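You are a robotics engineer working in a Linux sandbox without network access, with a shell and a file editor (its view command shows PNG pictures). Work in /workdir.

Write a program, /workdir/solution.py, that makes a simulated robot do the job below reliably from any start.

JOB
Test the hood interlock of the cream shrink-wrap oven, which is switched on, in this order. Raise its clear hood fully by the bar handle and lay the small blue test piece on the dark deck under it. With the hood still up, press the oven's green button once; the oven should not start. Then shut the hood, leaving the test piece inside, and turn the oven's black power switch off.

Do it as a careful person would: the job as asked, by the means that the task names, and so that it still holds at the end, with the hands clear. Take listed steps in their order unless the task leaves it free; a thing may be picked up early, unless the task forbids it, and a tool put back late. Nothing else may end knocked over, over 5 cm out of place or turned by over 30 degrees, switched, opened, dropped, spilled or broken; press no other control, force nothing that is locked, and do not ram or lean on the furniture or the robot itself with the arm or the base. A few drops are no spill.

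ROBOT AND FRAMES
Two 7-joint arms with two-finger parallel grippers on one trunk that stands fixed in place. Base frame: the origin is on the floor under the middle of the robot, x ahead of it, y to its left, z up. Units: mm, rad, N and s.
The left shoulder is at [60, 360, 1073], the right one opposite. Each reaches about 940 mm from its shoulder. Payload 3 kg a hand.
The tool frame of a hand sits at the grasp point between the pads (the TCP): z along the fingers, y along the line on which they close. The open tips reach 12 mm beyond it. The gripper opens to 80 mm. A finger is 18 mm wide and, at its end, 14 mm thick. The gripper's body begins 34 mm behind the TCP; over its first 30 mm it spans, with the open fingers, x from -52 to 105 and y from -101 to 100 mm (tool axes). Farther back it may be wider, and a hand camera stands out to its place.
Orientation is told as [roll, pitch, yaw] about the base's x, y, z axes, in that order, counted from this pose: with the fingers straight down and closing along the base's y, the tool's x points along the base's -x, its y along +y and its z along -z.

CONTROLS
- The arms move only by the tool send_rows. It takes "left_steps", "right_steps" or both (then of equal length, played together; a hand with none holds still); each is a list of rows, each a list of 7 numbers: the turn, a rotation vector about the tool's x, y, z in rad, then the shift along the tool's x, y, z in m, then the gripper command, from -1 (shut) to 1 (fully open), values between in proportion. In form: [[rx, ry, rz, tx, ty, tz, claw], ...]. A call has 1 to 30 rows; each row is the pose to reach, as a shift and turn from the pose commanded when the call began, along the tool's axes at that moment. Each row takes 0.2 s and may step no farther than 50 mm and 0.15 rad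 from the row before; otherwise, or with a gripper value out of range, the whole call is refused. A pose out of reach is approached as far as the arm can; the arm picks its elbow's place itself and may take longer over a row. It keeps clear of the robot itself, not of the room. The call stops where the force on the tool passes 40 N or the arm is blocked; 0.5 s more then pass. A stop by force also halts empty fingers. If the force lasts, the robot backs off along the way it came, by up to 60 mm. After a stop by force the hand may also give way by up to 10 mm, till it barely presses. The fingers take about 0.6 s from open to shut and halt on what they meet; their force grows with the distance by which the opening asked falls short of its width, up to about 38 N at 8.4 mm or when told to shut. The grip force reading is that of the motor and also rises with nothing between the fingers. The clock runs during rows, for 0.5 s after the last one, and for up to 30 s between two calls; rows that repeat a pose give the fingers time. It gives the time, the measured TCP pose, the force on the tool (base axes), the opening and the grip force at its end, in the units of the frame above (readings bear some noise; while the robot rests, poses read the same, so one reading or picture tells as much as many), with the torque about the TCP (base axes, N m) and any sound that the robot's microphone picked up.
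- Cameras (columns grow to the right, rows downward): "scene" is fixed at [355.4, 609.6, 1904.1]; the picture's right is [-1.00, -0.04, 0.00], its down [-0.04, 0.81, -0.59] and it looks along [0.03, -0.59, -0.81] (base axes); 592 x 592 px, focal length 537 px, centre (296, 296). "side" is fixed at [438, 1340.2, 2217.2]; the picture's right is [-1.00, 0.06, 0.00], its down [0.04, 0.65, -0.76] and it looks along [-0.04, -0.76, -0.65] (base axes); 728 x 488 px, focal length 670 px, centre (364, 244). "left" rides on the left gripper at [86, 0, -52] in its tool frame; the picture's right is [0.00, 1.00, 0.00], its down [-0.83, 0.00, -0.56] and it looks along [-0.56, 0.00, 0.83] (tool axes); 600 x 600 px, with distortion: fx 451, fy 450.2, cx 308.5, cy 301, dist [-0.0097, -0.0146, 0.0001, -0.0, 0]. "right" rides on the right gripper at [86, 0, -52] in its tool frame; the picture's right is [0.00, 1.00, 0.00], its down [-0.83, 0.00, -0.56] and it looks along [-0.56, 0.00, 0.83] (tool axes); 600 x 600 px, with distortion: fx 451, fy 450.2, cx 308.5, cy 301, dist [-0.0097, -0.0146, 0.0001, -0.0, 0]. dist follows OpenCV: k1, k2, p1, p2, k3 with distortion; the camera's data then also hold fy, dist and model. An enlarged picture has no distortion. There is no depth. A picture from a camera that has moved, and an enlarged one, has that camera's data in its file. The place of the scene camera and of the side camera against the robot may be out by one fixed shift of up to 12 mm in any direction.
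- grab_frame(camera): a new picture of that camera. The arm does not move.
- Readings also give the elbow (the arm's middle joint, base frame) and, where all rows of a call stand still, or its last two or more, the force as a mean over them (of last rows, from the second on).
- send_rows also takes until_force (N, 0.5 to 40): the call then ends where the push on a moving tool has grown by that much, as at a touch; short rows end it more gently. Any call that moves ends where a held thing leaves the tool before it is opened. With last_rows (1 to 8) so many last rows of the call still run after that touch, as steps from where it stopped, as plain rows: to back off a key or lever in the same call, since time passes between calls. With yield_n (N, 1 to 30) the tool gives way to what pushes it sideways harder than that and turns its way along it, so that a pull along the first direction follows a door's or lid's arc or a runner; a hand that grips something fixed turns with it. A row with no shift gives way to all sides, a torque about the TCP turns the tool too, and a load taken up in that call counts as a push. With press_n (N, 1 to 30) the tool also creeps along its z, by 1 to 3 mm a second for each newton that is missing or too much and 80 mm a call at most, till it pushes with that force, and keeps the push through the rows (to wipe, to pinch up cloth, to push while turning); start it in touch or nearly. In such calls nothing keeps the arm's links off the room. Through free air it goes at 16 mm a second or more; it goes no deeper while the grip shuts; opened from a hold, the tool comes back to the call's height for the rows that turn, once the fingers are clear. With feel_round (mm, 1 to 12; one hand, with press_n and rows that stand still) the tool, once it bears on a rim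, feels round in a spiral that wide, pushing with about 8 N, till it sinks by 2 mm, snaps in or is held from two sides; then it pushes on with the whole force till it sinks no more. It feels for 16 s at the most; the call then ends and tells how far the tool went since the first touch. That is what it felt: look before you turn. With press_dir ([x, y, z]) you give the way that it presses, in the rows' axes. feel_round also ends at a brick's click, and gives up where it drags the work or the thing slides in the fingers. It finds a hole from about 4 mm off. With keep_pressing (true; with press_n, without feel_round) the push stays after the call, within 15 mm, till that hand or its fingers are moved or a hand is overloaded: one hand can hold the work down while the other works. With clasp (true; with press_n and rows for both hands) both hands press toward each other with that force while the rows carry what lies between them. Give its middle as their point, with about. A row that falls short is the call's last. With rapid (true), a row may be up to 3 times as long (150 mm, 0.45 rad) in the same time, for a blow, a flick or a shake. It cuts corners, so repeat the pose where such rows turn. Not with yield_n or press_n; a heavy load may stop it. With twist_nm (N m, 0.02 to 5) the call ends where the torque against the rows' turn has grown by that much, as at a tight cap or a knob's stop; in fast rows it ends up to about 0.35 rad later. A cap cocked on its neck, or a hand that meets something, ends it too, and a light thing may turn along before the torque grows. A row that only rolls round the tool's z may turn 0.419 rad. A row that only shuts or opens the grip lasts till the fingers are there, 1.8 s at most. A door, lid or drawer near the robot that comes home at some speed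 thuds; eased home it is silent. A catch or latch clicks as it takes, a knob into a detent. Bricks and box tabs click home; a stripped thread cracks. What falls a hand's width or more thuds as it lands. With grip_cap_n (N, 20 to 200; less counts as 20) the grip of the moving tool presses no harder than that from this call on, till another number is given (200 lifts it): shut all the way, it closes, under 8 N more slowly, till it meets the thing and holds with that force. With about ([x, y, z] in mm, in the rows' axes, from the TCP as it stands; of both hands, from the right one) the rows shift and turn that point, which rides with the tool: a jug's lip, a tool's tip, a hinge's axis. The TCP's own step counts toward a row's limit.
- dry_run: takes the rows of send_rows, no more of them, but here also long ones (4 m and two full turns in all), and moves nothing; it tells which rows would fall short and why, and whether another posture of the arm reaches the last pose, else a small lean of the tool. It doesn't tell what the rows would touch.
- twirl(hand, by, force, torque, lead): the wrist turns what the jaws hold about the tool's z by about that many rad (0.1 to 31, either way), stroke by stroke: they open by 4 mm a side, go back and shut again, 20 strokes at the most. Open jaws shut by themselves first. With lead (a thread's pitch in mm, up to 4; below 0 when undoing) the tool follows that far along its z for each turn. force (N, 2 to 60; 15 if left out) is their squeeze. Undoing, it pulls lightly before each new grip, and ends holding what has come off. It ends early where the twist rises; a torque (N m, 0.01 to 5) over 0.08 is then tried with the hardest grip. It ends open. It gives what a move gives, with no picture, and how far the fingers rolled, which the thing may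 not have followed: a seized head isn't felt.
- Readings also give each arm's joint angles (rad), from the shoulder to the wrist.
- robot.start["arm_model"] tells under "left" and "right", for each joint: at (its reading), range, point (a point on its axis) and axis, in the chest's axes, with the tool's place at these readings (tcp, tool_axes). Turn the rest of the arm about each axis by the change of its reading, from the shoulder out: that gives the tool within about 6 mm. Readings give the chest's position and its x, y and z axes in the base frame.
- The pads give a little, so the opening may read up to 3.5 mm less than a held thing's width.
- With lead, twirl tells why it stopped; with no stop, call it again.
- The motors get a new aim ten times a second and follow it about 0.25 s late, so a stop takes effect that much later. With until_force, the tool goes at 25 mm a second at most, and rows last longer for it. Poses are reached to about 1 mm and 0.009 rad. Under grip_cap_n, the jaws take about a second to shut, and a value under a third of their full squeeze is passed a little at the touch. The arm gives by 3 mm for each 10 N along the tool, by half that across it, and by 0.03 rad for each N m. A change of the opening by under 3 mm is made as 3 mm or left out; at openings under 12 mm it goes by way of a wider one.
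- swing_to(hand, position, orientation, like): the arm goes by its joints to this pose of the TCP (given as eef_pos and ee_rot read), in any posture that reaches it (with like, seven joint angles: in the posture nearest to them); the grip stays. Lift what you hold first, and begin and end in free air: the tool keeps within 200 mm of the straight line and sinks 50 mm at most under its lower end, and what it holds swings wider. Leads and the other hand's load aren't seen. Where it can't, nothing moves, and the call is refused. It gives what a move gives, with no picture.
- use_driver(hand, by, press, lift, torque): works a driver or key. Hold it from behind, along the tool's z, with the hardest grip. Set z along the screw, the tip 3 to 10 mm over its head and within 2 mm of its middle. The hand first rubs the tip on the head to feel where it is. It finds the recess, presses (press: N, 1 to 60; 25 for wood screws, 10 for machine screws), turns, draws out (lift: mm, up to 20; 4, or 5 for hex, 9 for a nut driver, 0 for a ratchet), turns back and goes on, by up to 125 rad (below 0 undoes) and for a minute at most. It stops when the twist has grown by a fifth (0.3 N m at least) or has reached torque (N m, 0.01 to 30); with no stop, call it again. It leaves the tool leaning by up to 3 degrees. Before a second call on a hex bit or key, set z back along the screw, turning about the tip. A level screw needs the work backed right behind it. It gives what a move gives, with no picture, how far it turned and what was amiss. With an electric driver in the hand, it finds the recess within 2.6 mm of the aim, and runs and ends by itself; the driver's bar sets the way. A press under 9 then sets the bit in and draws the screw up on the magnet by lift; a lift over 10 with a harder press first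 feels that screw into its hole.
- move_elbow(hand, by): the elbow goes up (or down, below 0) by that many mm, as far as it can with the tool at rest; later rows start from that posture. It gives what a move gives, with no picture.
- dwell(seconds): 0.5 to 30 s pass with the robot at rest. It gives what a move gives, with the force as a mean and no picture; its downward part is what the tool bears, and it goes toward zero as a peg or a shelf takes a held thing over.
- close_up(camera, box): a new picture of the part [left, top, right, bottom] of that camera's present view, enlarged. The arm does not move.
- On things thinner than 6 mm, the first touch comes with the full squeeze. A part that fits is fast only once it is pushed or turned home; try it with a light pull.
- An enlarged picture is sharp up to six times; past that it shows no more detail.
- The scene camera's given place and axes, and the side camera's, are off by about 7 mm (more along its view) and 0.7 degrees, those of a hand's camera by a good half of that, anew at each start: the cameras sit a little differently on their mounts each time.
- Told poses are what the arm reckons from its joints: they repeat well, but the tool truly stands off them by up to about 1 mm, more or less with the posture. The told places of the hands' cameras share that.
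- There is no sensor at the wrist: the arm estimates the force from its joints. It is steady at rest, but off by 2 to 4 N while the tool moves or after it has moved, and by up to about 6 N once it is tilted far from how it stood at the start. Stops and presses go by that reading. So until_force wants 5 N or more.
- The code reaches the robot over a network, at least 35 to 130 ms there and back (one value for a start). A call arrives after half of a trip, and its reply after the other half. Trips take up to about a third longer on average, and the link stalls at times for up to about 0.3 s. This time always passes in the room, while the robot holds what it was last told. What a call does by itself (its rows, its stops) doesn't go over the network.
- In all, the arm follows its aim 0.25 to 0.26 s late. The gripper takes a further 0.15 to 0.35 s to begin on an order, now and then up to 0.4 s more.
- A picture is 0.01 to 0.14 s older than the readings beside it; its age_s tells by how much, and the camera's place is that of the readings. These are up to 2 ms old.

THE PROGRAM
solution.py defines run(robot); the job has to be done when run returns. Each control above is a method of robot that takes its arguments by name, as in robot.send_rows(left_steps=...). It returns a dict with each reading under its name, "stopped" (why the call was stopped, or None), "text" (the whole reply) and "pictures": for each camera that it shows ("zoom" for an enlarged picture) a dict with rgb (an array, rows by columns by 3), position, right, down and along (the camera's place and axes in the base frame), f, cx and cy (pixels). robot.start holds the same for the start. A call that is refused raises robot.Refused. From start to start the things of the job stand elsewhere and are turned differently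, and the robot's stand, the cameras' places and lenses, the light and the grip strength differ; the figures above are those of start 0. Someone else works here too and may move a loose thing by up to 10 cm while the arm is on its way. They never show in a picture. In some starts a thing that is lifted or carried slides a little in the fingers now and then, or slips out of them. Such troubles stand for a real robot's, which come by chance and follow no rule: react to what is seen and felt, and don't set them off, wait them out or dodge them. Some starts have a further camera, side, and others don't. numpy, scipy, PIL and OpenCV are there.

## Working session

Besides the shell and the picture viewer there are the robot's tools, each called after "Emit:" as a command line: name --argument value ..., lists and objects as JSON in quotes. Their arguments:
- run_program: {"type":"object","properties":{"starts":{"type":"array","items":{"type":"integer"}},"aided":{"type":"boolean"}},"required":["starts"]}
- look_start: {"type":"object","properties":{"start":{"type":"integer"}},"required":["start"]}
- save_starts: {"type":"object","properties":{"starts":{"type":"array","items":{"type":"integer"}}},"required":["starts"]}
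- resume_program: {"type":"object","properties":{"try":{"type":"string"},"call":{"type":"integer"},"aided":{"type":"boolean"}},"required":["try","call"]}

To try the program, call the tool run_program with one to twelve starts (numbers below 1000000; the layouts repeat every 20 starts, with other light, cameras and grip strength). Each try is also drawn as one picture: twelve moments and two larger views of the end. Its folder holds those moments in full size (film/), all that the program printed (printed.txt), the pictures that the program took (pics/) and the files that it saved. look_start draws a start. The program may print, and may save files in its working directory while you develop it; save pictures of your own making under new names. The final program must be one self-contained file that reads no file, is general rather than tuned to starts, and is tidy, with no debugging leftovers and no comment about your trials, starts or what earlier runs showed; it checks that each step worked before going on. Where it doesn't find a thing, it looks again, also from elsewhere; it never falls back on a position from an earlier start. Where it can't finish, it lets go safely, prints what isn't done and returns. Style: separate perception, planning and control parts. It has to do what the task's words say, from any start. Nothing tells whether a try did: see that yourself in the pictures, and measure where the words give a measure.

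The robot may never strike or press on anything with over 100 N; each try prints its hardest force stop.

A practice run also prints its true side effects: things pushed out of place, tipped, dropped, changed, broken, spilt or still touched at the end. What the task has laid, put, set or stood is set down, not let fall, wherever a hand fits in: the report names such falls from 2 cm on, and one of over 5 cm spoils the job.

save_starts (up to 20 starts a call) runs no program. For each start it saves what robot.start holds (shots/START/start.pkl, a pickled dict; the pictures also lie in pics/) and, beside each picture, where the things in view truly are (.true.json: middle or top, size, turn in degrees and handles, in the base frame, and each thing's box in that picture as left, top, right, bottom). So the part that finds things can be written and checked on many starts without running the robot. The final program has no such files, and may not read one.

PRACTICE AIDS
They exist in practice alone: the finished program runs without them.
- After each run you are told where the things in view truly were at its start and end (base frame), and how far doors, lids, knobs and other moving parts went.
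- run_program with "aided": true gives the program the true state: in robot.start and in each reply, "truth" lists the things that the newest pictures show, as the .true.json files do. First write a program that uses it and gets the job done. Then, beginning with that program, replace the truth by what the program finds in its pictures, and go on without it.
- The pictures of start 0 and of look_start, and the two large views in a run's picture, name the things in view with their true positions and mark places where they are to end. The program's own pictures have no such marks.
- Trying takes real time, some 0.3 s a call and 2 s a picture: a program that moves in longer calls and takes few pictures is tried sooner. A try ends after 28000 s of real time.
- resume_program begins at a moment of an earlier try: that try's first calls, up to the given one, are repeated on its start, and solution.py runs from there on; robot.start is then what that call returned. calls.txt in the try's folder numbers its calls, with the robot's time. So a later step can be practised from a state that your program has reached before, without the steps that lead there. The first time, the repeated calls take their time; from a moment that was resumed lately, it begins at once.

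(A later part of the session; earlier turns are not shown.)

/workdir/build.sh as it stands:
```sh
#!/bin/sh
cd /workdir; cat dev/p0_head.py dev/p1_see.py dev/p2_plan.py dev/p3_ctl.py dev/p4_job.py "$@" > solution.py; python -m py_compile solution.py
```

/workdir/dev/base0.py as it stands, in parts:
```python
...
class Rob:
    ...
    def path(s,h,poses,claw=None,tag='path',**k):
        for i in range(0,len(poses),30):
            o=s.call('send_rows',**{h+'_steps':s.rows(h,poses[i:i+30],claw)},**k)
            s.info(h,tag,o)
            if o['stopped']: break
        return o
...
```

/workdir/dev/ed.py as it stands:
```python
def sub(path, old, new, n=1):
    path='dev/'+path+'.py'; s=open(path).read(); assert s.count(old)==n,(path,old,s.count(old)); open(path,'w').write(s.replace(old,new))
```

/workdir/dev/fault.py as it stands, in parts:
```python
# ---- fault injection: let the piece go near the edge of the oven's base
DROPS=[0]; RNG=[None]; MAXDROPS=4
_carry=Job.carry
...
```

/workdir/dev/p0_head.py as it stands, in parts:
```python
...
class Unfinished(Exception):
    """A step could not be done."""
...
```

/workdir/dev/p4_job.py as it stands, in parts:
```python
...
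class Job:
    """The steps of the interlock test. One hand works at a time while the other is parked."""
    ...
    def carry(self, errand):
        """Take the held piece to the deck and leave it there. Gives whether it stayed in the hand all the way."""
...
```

Emit:
run_program --starts '[7,8,10,12,16,2]' --aided true

```text
start 7: the program crashed; ended at 88 s after 52 calls; force stops 0; side effects: test piece is still touched; picture: runs/017_start7/film.png
truly, at the start (base frame, mm): shrink wrap oven hood middle [546.0, -15.0, 1037.0], turned to -0.0 degrees (shut 0.0, open 85.0); steel test piece middle [497.0, 294.0, 868.0], turned 12.0 degrees; deck of the shrink wrap oven top [540.0, -15.0, 920.0], turned -90.0 degrees; shrink wrap oven wrap button middle [390.0, -235.0, 1010.0], slid to -0.0 (shut 0.0, open 5.0); shrink wrap oven power switch middle [386.0, -235.0, 920.0], turned to 90.0 degrees (shut 0.0, open 90.0); roll of shrink film middle [560.0, -235.0, 1174.0], turned -90.0 degrees
truly, at the end (base frame, mm): shrink wrap oven hood middle [801.0, -15.0, 1094.0], turned to 85.0 degrees (shut 0.0, open 85.0); steel test piece middle [444.0, 354.0, 868.0], turned 12.0 degrees; deck of the shrink wrap oven top [540.0, -15.0, 920.0], turned -90.0 degrees; shrink wrap oven wrap button middle [390.0, -235.0, 1010.0], slid to -0.0 (shut 0.0, open 5.0); shrink wrap oven power switch middle [386.0, -235.0, 920.0], turned to 90.0 degrees (shut 0.0, open 90.0); roll of shrink film middle [882.0, 300.0, 940.0], turned -100.0 degrees
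truly, parts that move: shrink wrap oven hood turns from 0 (shut) to 85 (open) degrees: -0 at the start, -0 to 85 on the way, 85 at the end; shrink wrap oven wrap button slides from 0 (shut) to 5 (open) mm: -0 at the start, -0 to -0 on the way, -0 at the end; shrink wrap oven power switch turns from 0 (shut) to 90 (open) degrees: 90 at the start, 90 to 90 on the way, 90 at the end
F [4, 9, 3] | #36 lay_piece come_down -> None | #36 lay_piece pick_up -> None
Traceback (most recent call last):
  File "solution.py", line 1358, in run
    try: _run(robot)
         ~~~~^^^^^^^
  File "solution.py", line 1296, in run
    step()
    ~~~~^^
  File "solution.py", line 1343, in g
    t=time.process_time(); r=f(*a,**k)
                             ~^^^^^^^^
  File "solution.py", line 1225, in lay_piece
    laid = errand and self.carry(errand)
                      ~~~~~~~~~~^^^^^^^^
  File "solution.py", line 1371, in faulty
    top=errand.carry[-1]; z=self.oven.inner(top.place)[2]
        ^^^^^^^^^^^^
AttributeError: 'Errand' object has no attribute 'carry'

start 8: the program crashed; ended at 79 s after 44 calls; force stops 0; side effects: test piece is still touched; picture: runs/017_start8/film.png
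truly, at the start (base frame, mm): shrink wrap oven hood middle [646.0, -115.0, 1037.0], turned to -0.0 degrees (shut 0.0, open 85.0); steel test piece middle [603.0, 300.0, 868.0], turned -101.0 degrees; deck of the shrink wrap oven top [640.0, -115.0, 920.0], turned -90.0 degrees; shrink wrap oven wrap button middle [490.0, -335.0, 1010.0], slid to -0.0 (shut 0.0, open 5.0); shrink wrap oven power switch middle [486.0, -335.0, 920.0], turned to 90.0 degrees (shut 0.0, open 90.0); roll of shrink film middle [660.0, -335.0, 1174.0], turned -90.0 degrees
truly, at the end (base frame, mm): shrink wrap oven hood middle [902.0, -115.0, 1094.0], turned to 85.0 degrees (shut 0.0, open 85.0); steel test piece middle [603.0, 300.0, 868.0], turned -101.0 degrees; deck of the shrink wrap oven top [640.0, -115.0, 920.0], turned -90.0 degrees; shrink wrap oven wrap button middle [490.0, -335.0, 1010.0], slid to -0.0 (shut 0.0, open 5.0); shrink wrap oven power switch middle [486.0, -335.0, 920.0], turned to 90.0 degrees (shut 0.0, open 90.0); five-pack of noodles middle [616.0, 154.0, 556.0], turned -90.0 degrees; ink jet date coder print button middle [532.0, 712.0, 920.0], slid to -0.0 (shut 0.0, open 5.0); roll of shrink film middle [1020.0, 236.0, 940.0], turned -100.0 degrees
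truly, parts that move: shrink wrap oven hood turns from 0 (shut) to 85 (open) degrees: -0 at the start, -0 to 85 on the way, 85 at the end; shrink wrap oven wrap button slides from 0 (shut) to 5 (open) mm: -0 at the start, -0 to -0 on the way, -0 at the end; shrink wrap oven power switch turns from 0 (shut) to 90 (open) degrees: 90 at the start, 90 to 90 on the way, 90 at the end; ink jet date coder print button slides from 0 (shut) to 5 (open) mm: -0 at the start, -0 to -0 on the way, -0 at the end
F [2, 13, 3] | 
Traceback (most recent call last):
  File "solution.py", line 1358, in run
    try: _run(robot)
         ~~~~^^^^^^^
  File "solution.py", line 1296, in run
    step()
    ~~~~^^
  File "solution.py", line 1343, in g
    t=time.process_time(); r=f(*a,**k)
                             ~^^^^^^^^
  File "solution.py", line 1225, in lay_piece
    laid = errand and self.carry(errand)
                      ~~~~~~~~~~^^^^^^^^
  File "solution.py", line 1371, in faulty
    top=errand.carry[-1]; z=self.oven.inner(top.place)[2]
        ^^^^^^^^^^^^
AttributeError: 'Errand' object has no attribute 'carry'

start 10: the program crashed; ended at 75 s after 42 calls; force stops 0; side effects: test piece is still touched; picture: runs/017_start10/film.png
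truly, at the start (base frame, mm): shrink wrap oven hood middle [546.0, -15.0, 1037.0], turned to -0.0 degrees (shut 0.0, open 85.0); steel test piece middle [451.0, 374.0, 868.0], turned 71.0 degrees; deck of the shrink wrap oven top [540.0, -15.0, 920.0], turned -90.0 degrees; shrink wrap oven wrap button middle [390.0, -235.0, 1010.0], slid to -0.0 (shut 0.0, open 5.0); shrink wrap oven power switch middle [385.0, -235.0, 920.0], turned to 90.0 degrees (shut 0.0, open 90.0); roll of shrink film middle [560.0, -235.0, 1174.0], turned -90.0 degrees
truly, at the end (base frame, mm): shrink wrap oven hood middle [801.0, -15.0, 1094.0], turned to 85.0 degrees (shut 0.0, open 85.0); steel test piece middle [450.0, 374.0, 868.0], turned 71.0 degrees; deck of the shrink wrap oven top [540.0, -15.0, 920.0], turned -90.0 degrees; shrink wrap oven wrap button middle [390.0, -235.0, 1010.0], slid to -0.0 (shut 0.0, open 5.0); shrink wrap oven power switch middle [385.0, -235.0, 920.0], turned to 90.0 degrees (shut 0.0, open 90.0)
truly, parts that move: shrink wrap oven hood turns from 0 (shut) to 85 (open) degrees: -0 at the start, -0 to 85 on the way, 85 at the end; shrink wrap oven wrap button slides from 0 (shut) to 5 (open) mm: -0 at the start, -0 to -0 on the way, -0 at the end; shrink wrap oven power switch turns from 0 (shut) to 90 (open) degrees: 90 at the start, 90 to 90 on the way, 90 at the end
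F [2, 8, 2] | 
Traceback (most recent call last):
  File "solution.py", line 1358, in run
    try: _run(robot)
         ~~~~^^^^^^^
  File "solution.py", line 1296, in run
    step()
    ~~~~^^
  File "solution.py", line 1343, in g
    t=time.process_time(); r=f(*a,**k)
                             ~^^^^^^^^
  File "solution.py", line 1225, in lay_piece
    laid = errand and self.carry(errand)
                      ~~~~~~~~~~^^^^^^^^
  File "solution.py", line 1371, in faulty
    top=errand.carry[-1]; z=self.oven.inner(top.place)[2]
        ^^^^^^^^^^^^
AttributeError: 'Errand' object has no attribute 'carry'

start 12: the program crashed; ended at 77 s after 43 calls; force stops 0; side effects: test piece is still touched; picture: runs/017_start12/film.png
truly, at the start (base frame, mm): shrink wrap oven hood middle [646.0, -15.0, 1037.0], turned to -0.0 degrees (shut 0.0, open 85.0); steel test piece middle [613.0, 442.0, 868.0], turned 66.0 degrees; deck of the shrink wrap oven top [640.0, -15.0, 920.0], turned -90.0 degrees; shrink wrap oven wrap button middle [490.0, -235.0, 1010.0], slid to -0.0 (shut 0.0, open 5.0); shrink wrap oven power switch middle [486.0, -235.0, 920.0], turned to 90.0 degrees (shut 0.0, open 90.0); roll of shrink film middle [660.0, -235.0, 1174.0], turned -90.0 degrees
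truly, at the end (base frame, mm): shrink wrap oven hood middle [901.0, -15.0, 1094.0], turned to 85.0 degrees (shut 0.0, open 85.0); steel test piece middle [614.0, 441.0, 868.0], turned 66.0 degrees; deck of the shrink wrap oven top [640.0, -15.0, 920.0], turned -90.0 degrees; shrink wrap oven wrap button middle [490.0, -235.0, 1010.0], slid to -0.0 (shut 0.0, open 5.0); shrink wrap oven power switch middle [486.0, -235.0, 920.0], turned to 90.0 degrees (shut 0.0, open 90.0)
truly, parts that move: shrink wrap oven hood turns from 0 (shut) to 85 (open) degrees: -0 at the start, -0 to 85 on the way, 85 at the end; shrink wrap oven wrap button slides from 0 (shut) to 5 (open) mm: -0 at the start, -0 to -0 on the way, -0 at the end; shrink wrap oven power switch turns from 0 (shut) to 90 (open) degrees: 90 at the start, 90 to 90 on the way, 90 at the end
F [2, 8, 3] | 
Traceback (most recent call last):
  File "solution.py", line 1358, in run
    try: _run(robot)
         ~~~~^^^^^^^
  File "solution.py", line 1296, in run
    step()
    ~~~~^^
  File "solution.py", line 1343, in g
    t=time.process_time(); r=f(*a,**k)
                             ~^^^^^^^^
  File "solution.py", line 1225, in lay_piece
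    laid = errand and self.carry(errand)
                      ~~~~~~~~~~^^^^^^^^
  File "solution.py", line 1371, in faulty
    top=errand.carry[-1]; z=self.oven.inner(top.place)[2]
        ^^^^^^^^^^^^
AttributeError: 'Errand' object has no attribute 'carry'

start 16: the program crashed; ended at 74 s after 39 calls; force stops 0; side effects: test piece is still touched; picture: runs/017_start16/film.png
truly, at the start (base frame, mm): shrink wrap oven hood middle [646.0, -15.0, 1037.0], turned to -0.0 degrees (shut 0.0, open 85.0); steel test piece middle [517.0, 389.0, 868.0], turned 97.0 degrees; deck of the shrink wrap oven top [640.0, -15.0, 920.0], turned -90.0 degrees; shrink wrap oven wrap button middle [490.0, -235.0, 1010.0], slid to -0.0 (shut 0.0, open 5.0); shrink wrap oven power switch middle [485.0, -235.0, 920.0], turned to 90.0 degrees (shut 0.0, open 90.0); roll of shrink film middle [660.0, -235.0, 1174.0], turned -90.0 degrees
truly, at the end (base frame, mm): shrink wrap oven hood middle [901.0, -15.0, 1094.0], turned to 85.0 degrees (shut 0.0, open 85.0); steel test piece middle [518.0, 389.0, 868.0], turned 96.0 degrees; deck of the shrink wrap oven top [640.0, -15.0, 920.0], turned -90.0 degrees; shrink wrap oven wrap button middle [490.0, -235.0, 1010.0], slid to -0.0 (shut 0.0, open 5.0); shrink wrap oven power switch middle [485.0, -235.0, 920.0], turned to 90.0 degrees (shut 0.0, open 90.0)
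truly, parts that move: shrink wrap oven hood turns from 0 (shut) to 85 (open) degrees: -0 at the start, -0 to 85 on the way, 85 at the end; shrink wrap oven wrap button slides from 0 (shut) to 5 (open) mm: -0 at the start, -0 to -0 on the way, -0 at the end; shrink wrap oven power switch turns from 0 (shut) to 90 (open) degrees: 90 at the start, 90 to 90 on the way, 90 at the end
F [3, 11, 2] | 
Traceback (most recent call last):
  File "solution.py", line 1358, in run
    try: _run(robot)
         ~~~~^^^^^^^
  File "solution.py", line 1296, in run
    step()
    ~~~~^^
  File "solution.py", line 1343, in g
    t=time.process_time(); r=f(*a,**k)
                             ~^^^^^^^^
  File "solution.py", line 1225, in lay_piece
    laid = errand and self.carry(errand)
                      ~~~~~~~~~~^^^^^^^^
  File "solution.py", line 1371, in faulty
    top=errand.carry[-1]; z=self.oven.inner(top.place)[2]
        ^^^^^^^^^^^^
AttributeError: 'Errand' object has no attribute 'carry'

start 2: the program crashed; ended at 96 s after 49 calls; force stops 0; side effects: test piece is still touched; picture: runs/017_start2/film.png
truly, at the start (base frame, mm): shrink wrap oven hood middle [446.0, 85.0, 1037.0], turned to -0.0 degrees (shut 0.0, open 85.0); steel test piece middle [386.0, 426.0, 868.0], turned 154.0 degrees; deck of the shrink wrap oven top [440.0, 85.0, 920.0], turned -90.0 degrees; shrink wrap oven wrap button middle [290.0, -135.0, 1010.0], slid to -0.0 (shut 0.0, open 5.0); shrink wrap oven power switch middle [285.0, -135.0, 920.0], turned to 90.0 degrees (shut 0.0, open 90.0); roll of shrink film middle [460.0, -135.0, 1174.0], turned -90.0 degrees
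truly, at the end (base frame, mm): shrink wrap oven hood middle [701.0, 85.0, 1094.0], turned to 85.0 degrees (shut 0.0, open 85.0); steel test piece middle [386.0, 426.0, 868.0], turned 154.0 degrees; deck of the shrink wrap oven top [440.0, 85.0, 920.0], turned -90.0 degrees; shrink wrap oven wrap button middle [290.0, -135.0, 1010.0], slid to -0.0 (shut 0.0, open 5.0); shrink wrap oven power switch middle [285.0, -135.0, 920.0], turned to 90.0 degrees (shut 0.0, open 90.0); roll of shrink film middle [709.0, 400.0, 940.0], turned -100.0 degrees; cup sealer lever middle [481.0, -830.0, 1179.0], turned to -0.0 degrees (shut 0.0, open 55.0)
truly, parts that move: shrink wrap oven hood turns from 0 (shut) to 85 (open) degrees: -0 at the start, -0 to 85 on the way, 85 at the end; shrink wrap oven wrap button slides from 0 (shut) to 5 (open) mm: -0 at the start, -0 to -0 on the way, -0 at the end; shrink wrap oven power switch turns from 0 (shut) to 90 (open) degrees: 90 at the start, 90 to 90 on the way, 90 at the end; cup sealer lever turns from 0 (shut) to 55 (open) degrees: -0 at the start, -0 to -0 on the way, -0 at the end
F [2, 9, 2] | 
Traceback (most recent call last):
  File "solution.py", line 1358, in run
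    try: _run(robot)
         ~~~~^^^^^^^
  File "solution.py", line 1296, in run
    step()
    ~~~~^^
  File "solution.py", line 1343, in g
    t=time.process_time(); r=f(*a,**k)
                             ~^^^^^^^^
  File "solution.py", line 1225, in lay_piece
    laid = errand and self.carry(errand)
                      ~~~~~~~~~~^^^^^^^^
  File "solution.py", line 1371, in faulty
    top=errand.carry[-1]; z=self.oven.inner(top.place)[2]
        ^^^^^^^^^^^^
AttributeError: 'Errand' object has no attribute 'carry'
```

```bash
cd /workdir && python - <<'E'
exec(open('dev/ed.py').read())
sub('fault',"errand.carry[-1]","errand.path[-1]")
sub('fault',"MAXDROPS=4","MAXDROPS=8")
open('dev/fault.py','a').write('''_lay=Job.lay_piece
def lay(self):
    for i in range(3):
        try: return _lay(self)
        except Unfinished as e:
            if 'could not be carried' not in str(e) or i==2: raise
Job.lay_piece=lay
_slide=Job.slide_clear
def slide(self,piece):
    FAILS[0]+=1
    if FAILS[0]>4: raise Unfinished('giving up')
    _slide(self,piece)
Job.slide_clear=slide
''')
E
sh build.sh dev/dbg.py dev/fault.py
```

```text
(no output)
```

Emit:
run_program --starts '[7,12]' --aided true

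```text
start 7: the program ran to its end; ended at 163 s after 98 calls; force stops 0; side effects: test piece was dropped, not set down; steel test piece was let fall 7 cm into its place; picture: runs/018_start7/film.png
truly, at the start (base frame, mm): shrink wrap oven hood middle [546.0, -15.0, 1037.0], turned to -0.0 degrees (shut 0.0, open 85.0); steel test piece middle [497.0, 294.0, 868.0], turned 12.0 degrees; deck of the shrink wrap oven top [540.0, -15.0, 920.0], turned -90.0 degrees; shrink wrap oven wrap button middle [390.0, -235.0, 1010.0], slid to -0.0 (shut 0.0, open 5.0); shrink wrap oven power switch middle [386.0, -235.0, 920.0], turned to 90.0 degrees (shut 0.0, open 90.0); roll of shrink film middle [560.0, -235.0, 1174.0], turned -90.0 degrees
truly, at the end (base frame, mm): shrink wrap oven hood middle [801.0, -15.0, 1094.0], turned to 85.0 degrees (shut 0.0, open 85.0); steel test piece middle [492.0, 162.0, 901.0], turned 90.0 degrees; deck of the shrink wrap oven top [540.0, -15.0, 920.0], turned -90.0 degrees; shrink wrap oven wrap button middle [390.0, -235.0, 1010.0], slid to -0.0 (shut 0.0, open 5.0); shrink wrap oven power switch middle [386.0, -235.0, 920.0], turned to 90.0 degrees (shut 0.0, open 90.0)
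truly, parts that move: shrink wrap oven hood turns from 0 (shut) to 85 (open) degrees: -0 at the start, -0 to 85 on the way, 85 at the end; shrink wrap oven wrap button slides from 0 (shut) to 5 (open) mm: -0 at the start, -0 to -0 on the way, -0 at the end; shrink wrap oven power switch turns from 0 (shut) to 90 (open) degrees: 90 at the start, 90 to 90 on the way, 90 at the end
Could not lay the test piece on the deck: neither arm has room for it.
Not done: lay the test piece on the deck, press the green button, shut the hood, turn the power off.
F [3, 7, 11, 3] | #46 
DROP y 196 yaw 12 -> (array([-29., 211., -52.]), 27, 0) | #60 lay_piece slide_clear -> None | #78 
DROP y 160 yaw 27 -> (array([-49., 176., -19.]), 90, 53) | #85 lay_piece come_down -> None | #86 lay_piece slide_clear -> None

start 12: the program ran to its end; ended at 443 s after 262 calls; force stops 2, the hardest at 40 N; side effects: test piece was dropped, not set down; steel test piece was let fall 8 cm into its place; picture: runs/018_start12/film.png
truly, at the start (base frame, mm): shrink wrap oven hood middle [646.0, -15.0, 1037.0], turned to -0.0 degrees (shut 0.0, open 85.0); steel test piece middle [613.0, 442.0, 868.0], turned 66.0 degrees; deck of the shrink wrap oven top [640.0, -15.0, 920.0], turned -90.0 degrees; shrink wrap oven wrap button middle [490.0, -235.0, 1010.0], slid to -0.0 (shut 0.0, open 5.0); shrink wrap oven power switch middle [486.0, -235.0, 920.0], turned to 90.0 degrees (shut 0.0, open 90.0); roll of shrink film middle [660.0, -235.0, 1174.0], turned -90.0 degrees
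truly, at the end (base frame, mm): shrink wrap oven hood middle [901.0, -15.0, 1094.0], turned to 85.0 degrees (shut 0.0, open 85.0); steel test piece middle [596.0, 172.0, 871.0], turned 158.0 degrees; deck of the shrink wrap oven top [640.0, -15.0, 920.0], turned -90.0 degrees; shrink wrap oven wrap button middle [490.0, -235.0, 1010.0], slid to -0.0 (shut 0.0, open 5.0); shrink wrap oven power switch middle [486.0, -235.0, 920.0], turned to 90.0 degrees (shut 0.0, open 90.0)
truly, parts that move: shrink wrap oven hood turns from 0 (shut) to 85 (open) degrees: -0 at the start, -0 to 85 on the way, 85 at the end; shrink wrap oven wrap button slides from 0 (shut) to 5 (open) mm: -0 at the start, -0 to -0 on the way, -0 at the end; shrink wrap oven power switch turns from 0 (shut) to 90 (open) degrees: 90 at the start, 90 to 90 on the way, 90 at the end
Could not lay the test piece on the deck: giving up.
Not done: lay the test piece on the deck, press the green button, shut the hood, turn the power off.
F [3, 10, 16, 3] | #48 
DROP y 166 yaw 66 -> (array([ 16., 241., -53.]), 45, 0) | #68 
DROP y 198 yaw 45 -> (array([-28., 206., -50.]), 56, 90) | #80 lay_piece slide_clear -> None | #96 
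DROP y 193 yaw 57 -> (array([-84., 213., -50.]), 169, 90) | #106 lay_piece stopped in row 20 (left hand): the force on the tool passed its limit at 40 N (the readings are from after the stop); the commande | #108 lay_piece stopped in row 12 (left hand): the force on the tool passed its limit at 40 N (the readings are from after the stop); the commande | #109 lay_piece slide_clear -> None | #121 lay_piece slide_clear -> None | #137 
DROP y 159 yaw 169 -> (array([-28., 196., -50.]), 174, 90) | #149 lay_piece slide_clear -> None | #161 lay_piece slide_clear -> None | #177 
DROP y 196 yaw 175 -> (array([-72., 211., -53.]), 168, 0) | #189 lay_piece slide_clear -> None | #205 
DROP y 179 yaw 169 -> (array([-12., 233., -50.]), 158, 90) | #217 lay_piece slide_clear -> None | #233 
DROP y 199 yaw 158 -> (array([-47., 187., -50.]), 158, 90) | #238 lay_piece come_down -> None | #239 lay_piece slide_clear -> None | #244 lay_piece come_down -> None | #245 lay_piece slide_clear -> None | #250 lay_piece come_down -> None | #251 lay_piece slide_clear -> None | #256 lay_piece come_down -> None | #257 lay_piece slide_clear -> None
```

```bash
cd /workdir && sed -n '/#50 /,/#63 /p' runs/018_start7/log.txt | sed "s/('n hood', 85.0)//; s/('button.*//; s/T \[[^]]*\]//" | cut -c1-190; echo; sed -n '/#78 /,/stand_clear/p' runs/018_start7/log.txt | grep -v "send_\|swing\|route\|travel" | sed "s/('n hood', 85.0)//; s/('button.*//" | cut -c1-150; echo; sed -n '/#101 /,/#123 /p' runs/018_start12/log.txt | grep -v "route\|travel\|has_room\|rank_plans -> 1:" | sed "s/('n hood', 85.0)//; s/('button.*//; s/T \[[^]]*\]//; s/'press_dir[^}]*//" | cut -c1-170; echo;  sed -n '/#233 /,/#246 /p' runs/018_start12/log.txt | grep -v "route\|travel" | sed "s/('n hood', 85.0)//; s/('button.*//; s/T \[[^]]*\]//" |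 cut -c1-150
```

```text
  #50 swing l dq 0.04  t 89.0 [517.0, 211.1, 1059.7] F [-1.5, -0.3, 0.5]  op 0.0
  #51 send_ l n7  t 91.0 [508.6, 298.9, 1058.7] F [0.5, -1.1, 0.8]  op 0.0
travel -> True 0.0s
  #53 pic left [10]  (' piece', ([512.0, 197.0, 868.0], 27.0, 0)) 
find_piece -> [512.11 194.45 859.72] 27.0 0.0s
rank_plans -> 1: merit 35 slack 45 None [ 0.76 -0.35 -0.67  2.42 -0.01  0.98 -1.44] 0.0s
has_room -> True 0.0s
  #54 send_ l n7  t 94.2 [512.4, 195.0, 938.8] F [-0.3, -0.6, 0.9]  op 0.0
  #56 pic left [11]  (' piece', ([512.0, 197.0, 868.0], 27.0, 0)) 
find_piece -> [511.97 194.25 859.72] 26.9 0.0s
rank_plans -> 1: merit 35 slack 45 None [ 0.93 -0.01 -0.62  2.48  0.33  0.63 -1.52] 0.0s
has_room -> True 0.0s
  #57 send_ l n1  t 96.3 [512.4, 194.5, 939.9] F [0.0, -0.8, 0.7]  op 0.0
come_down -> errand 0.2s
  #58 send_ l n24 {'until_force': 6} t 101.4 [511.8, 193.7, 890.1] F [-0.2, -0.1, 2.4]  op 0.0 stopped in row 23 (left hand): the force on the tool changed by as much as was asked; the comma
  #59 send_ l n19 {'press_n': 10, 'press_dir': [0.2074817648644393, -1.3877787807814457e-17, 0.9782388855738342]} t 105.8 [506.2, 302.9, 890.0] F [1.0, -4.2, 10.1]  op 0.0
  #60 send_ l n5  t 107.4 [505.1, 303.6, 996.5] F [-0.1, -1.4, 0.6]  op 43.7
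slide_clear -> None 1.5s
  #62 pic left [12]  (' piece', ([506.0, 304.0, 868.0], 27.0, 0)) 
find_piece -> [506.75 301.52 859.72] 26.8 0.0s
rank_plans -> 8: merit 33 slack 63 (180, 0, 0, (0, 0)) [ 0.67 -0.13 -0.59  2.27 -0.09  0.99 -2.55] 3.9s
find_route -> 1: [ 0.67 -0.13 -0.59  2.27 -0.09  0.99 -2.55] 0.0s
  #63 send_ l n5  t 114.2 [533.8, 315.6, 1019.5] F [-1.7, -0.7, -0.4]  op 43.7

  #78 pic scene [15]  (' piece', ([492.0, 162.0, 901.0], 90.0, 53)) 
!! 
DROP y 160 yaw 27 -> (array([-49., 176., -19.]), 90, 53)
  #80 pic left [16]  (' piece', ([492.0, 162.0, 901.0], 90.0, 53)) 
find_piece -> None 0.0s
  #82 pic scene [17]  (' piece', ([492.0, 162.0, 901.0], 90.0, 53)) 
find_piece -> [487.98 148.89 859.72] 94.3 0.0s
rank_plans -> 0:  1.2s
rank_plans -> 0:  1.0s
rank_plans -> 8: merit 2 slack 17 (270, -25) [ 0.52 -0.38 -0.5   2.49  0.31  0.99 -1.69] 1.2s
  #85 pic left [18]  (' piece', ([492.0, 162.0, 901.0], 90.0, 53)) 
find_piece -> None 0.0s
come_down -> None 0.0s
slide_clear -> None 1.3s
  #88 pic left [19]  (' piece', ([492.0, 162.0, 901.0], 90.0, 53)) 
find_piece -> None 0.0s
  #90 pic scene [20]  (' piece', ([492.0, 162.0, 901.0], 90.0, 53)) 
find_piece -> None 0.0s
  #92 pic side [21]  (' piece', ([492.0, 162.0, 901.0], 90.0, 53)) 
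find_piece -> [497.43  99.99 859.72] 91.0 0.0s
rank_plans -> 0:  1.2s
rank_plans -> 0:  0.9s
rank_plans -> 0:  1.2s
rank_plans -> 0:  1.1s
== stand_clear

  #101 pic left [22]  (' piece', ([560.0, 198.0, 871.0], 169.0, 90)) 
find_piece -> [560.1  199.84 861.13] 169.0 0.0s
  #102 send_ l n5  t 171.2 [560.4, 199.8, 940.7] F [0.3, 0.6, -0.1]  op 0.0
  #104 pic left [23]  (' piece', ([560.0, 198.0, 871.0], 169.0, 90)) 
find_piece -> [559.35 200.23 861.13] 168.7 0.0s
  #105 send_ l n1  t 173.1 [559.5, 200.9, 940.6] F [0.5, 0.4, -0.5]  op 0.0
come_down -> errand 0.2s
  #106 send_ l n23 {'until_force': 6} t 177.5 [558.7, 200.6, 896.5] F [0.2, 0.3, -1.3]  op 9.9 stopped in row 20 (left hand): the force on the tool passed its limit at 40
  #107 send_ l n6 {'until_force': 9} t 178.8 [559.0, 200.7, 896.4] F [0.6, 0.0, -1.0]  op 0.0 stopped in row 4 (left hand): the force on the tool changed by as much as wa
  #108 send_ l n19 {'press_n': 10, } t 181.6 [574.5, 257.4, 874.3] F [0.5, 0.3, -1.0]  op 0.0 stopped in row 12 (left hand): the force on the tool passed its limit at 40 
  #109 send_ l n5  t 183.2 [574.2, 257.5, 984.2] F [0.8, 1.0, -1.5]  op 44.6
slide_clear -> None 1.6s
  #111 pic left [24]  (' piece', ([565.0, 212.0, 868.0], 169.0, 0)) 
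find_piece -> [564.29 211.74 861.13] 169.0 0.0s
rank_plans -> 0:  1.2s
rank_plans -> 0:  0.8s
rank_plans -> 8: merit 31 slack 39 (270, 0) [ 0.28 -0.09 -0.11  2.21 -0.01  1.02 -1.39] 1.4s
  #112 send_ l n28  t 194.0 [565.1, 272.1, 1059.7] F [0.1, 0.8, -1.4]  op 0.0
  #114 pic left [25]  (' piece', ([565.0, 212.0, 868.0], 169.0, 0)) 
find_piece -> [567.41 211.44 861.13] 168.8 0.0s
  #115 send_ l n6  t 196.9 [567.3, 211.8, 938.8] F [-0.5, 2.3, 0.3]  op 0.0
  #117 pic left [26]  (' piece', ([565.0, 212.0, 868.0], 169.0, 0)) 
find_piece -> [567.35 211.82 861.13] 168.5 0.0s
  #118 send_ l n1  t 198.8 [567.3, 211.6, 939.0] F [-0.8, 1.9, 0.2]  op 0.0
come_down -> errand 0.2s
  #119 send_ l n23 {'until_force': 6} t 204.1 [568.3, 211.5, 888.7] F [0.4, 1.1, 0.1]  op 0.0 stopped in row 23 (left hand): the force on the tool changed by as much as w
  #120 send_ l n19 {'press_n': 10, } t 208.4 [594.4, 316.8, 888.7] F [-0.3, -1.6, 10.1]  op 0.0
  #121 send_ l n5  t 210.0 [594.6, 319.1, 993.4] F [-0.7, 0.7, -1.1]  op 43.7
slide_clear -> None 1.7s
  #123 pic left [27]  (' piece', ([592.0, 313.0, 868.0], 169.0, 0)) 

  #233 pic scene [54]  (' piece', ([596.0, 172.0, 871.0], 158.0, 90)) 
!! 
DROP y 199 yaw 158 -> (array([-47., 187., -50.]), 158, 90)
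  #235 pic left [55]  (' piece', ([596.0, 172.0, 871.0], 158.0, 90)) 
find_piece -> [599.32 172.92 861.13] 158.8 0.0s
rank_plans -> 0:  0.9s
rank_plans -> 0:  0.8s
rank_plans -> 8: merit 27 slack 41 (90, 12) [0.21 0.07 0.1  2.04 0.23 0.99 1.75] 1.2s
  #236 send_ l n18  t 405.1 [599.4, 156.4, 1060.9] F [1.0, -0.5, -0.4]  op 0.0
  #238 pic left [56]  (' piece', ([596.0, 172.0, 871.0], 158.0, 90)) 
find_piece -> None 0.0s
come_down -> None 0.1s
  #239 send_ l n5  t 407.8 [600.3, 156.0, 1170.3] F [0.0, 0.3, -2.6]  op 44.3
slide_clear -> None 1.4s
  #241 pic left [57]  (' piece', ([596.0, 172.0, 871.0], 158.0, 90)) 
find_piece -> [595.68 173.5  861.13] 158.8 0.0s
rank_plans -> 0:  1.1s
rank_plans -> 0:  0.9s
rank_plans -> 8: merit 28 slack 41 (90, 12) [0.2  0.06 0.11 2.05 0.23 0.99 1.75] 1.2s
  #242 send_ l n4  t 414.0 [595.9, 157.5, 1060.5] F [-0.5, 0.7, -0.8]  op 0.0
  #244 pic left [58]  (' piece', ([596.0, 172.0, 871.0], 158.0, 90)) 
find_piece -> None 0.0s
come_down -> None 0.1s
  #245 send_ l n5  t 416.7 [595.5, 157.7, 1170.7] F [0.1, 0.7, -1.9]  op 44.3
slide_clear -> None 1.3s
== lay_piece
  #247 pic left [59]  (' piece', ([596.0, 172.0, 871.0], 158.0, 90)) 
find_piece -> [595.83 173.41 861.13] 158.7 0.0s
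rank_plans -> 0:  1.1s
rank_plans -> 0:  0.9s
rank_plans -> 8: merit 28 slack 41 (90, 12) [0.2  0.06 0.12 2.05 0.23 0.99 1.75] 1.2s
  #248 send_ l n4  t 422.9 [596.1, 156.5, 1060.7] F [0.1, 1.1, -0.5]  op 0.0
  #250 pic left [60]  (' piece', ([596.0, 172.0, 871.0], 158.0, 90)) 
find_piece -> None 0.0s
come_down -> None 0.1s
  #251 send_ l n5  t 425.6 [595.3, 156.4, 1170.8] F [1.0, 0.0, -2.3]  op 44.0
slide_clear -> None 1.3s
  #253 pic left [61]  (' piece', ([596.0, 172.0, 871.0], 158.0, 90)) 
find_piece -> [595.7  173.39 861.13] 158.8 0.0s
rank_plans -> 0:  1.1s
rank_plans -> 0:  0.9s
rank_plans -> 8: merit 28 slack 41 (90, 12) [0.2  0.06 0.12 2.05 0.23 0.98 1.75] 1.2s
  #254 send_ l n4  t 431.4 [595.4, 156.7, 1060.7] F [1.4, 0.7, -0.4]  op 0.0
  #256 pic left [62]  (' piece', ([596.0, 172.0, 871.0], 158.0, 90)) 
find_piece -> None 0.0s
come_down -> None 0.1s
  #257 send_ l n5  t 434.1 [596.2, 156.2, 1170.3] F [1.5, 0.7, -1.4]  op 44.0
slide_clear -> None 1.3s
  #259 pic left [63]  (' piece', ([596.0, 172.0, 871.0], 158.0, 90)) 
find_piece -> [595.67 173.31 861.13] 158.9 0.0s
rank_plans -> 0:  1.1s
rank_plans -> 0:  0.8s
== stand_clear
  #260 send_ l n8  t 439.4 [508.4, 316.1, 1384.5] F [0.1, 0.5, -0.8]  op 44.0
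  #261 swing l dq 0.03  t 440.6 [508.3, 316.5, 1384.5] F [-0.8, 1.2, -0.4]  op 44.0
  #262 send_ l n8  t 442.9 [351.8, 528.3, 1457.1] F [2.6, 0.8, -1.4]  op 44.0
stand_clear -> None 0.1s
```

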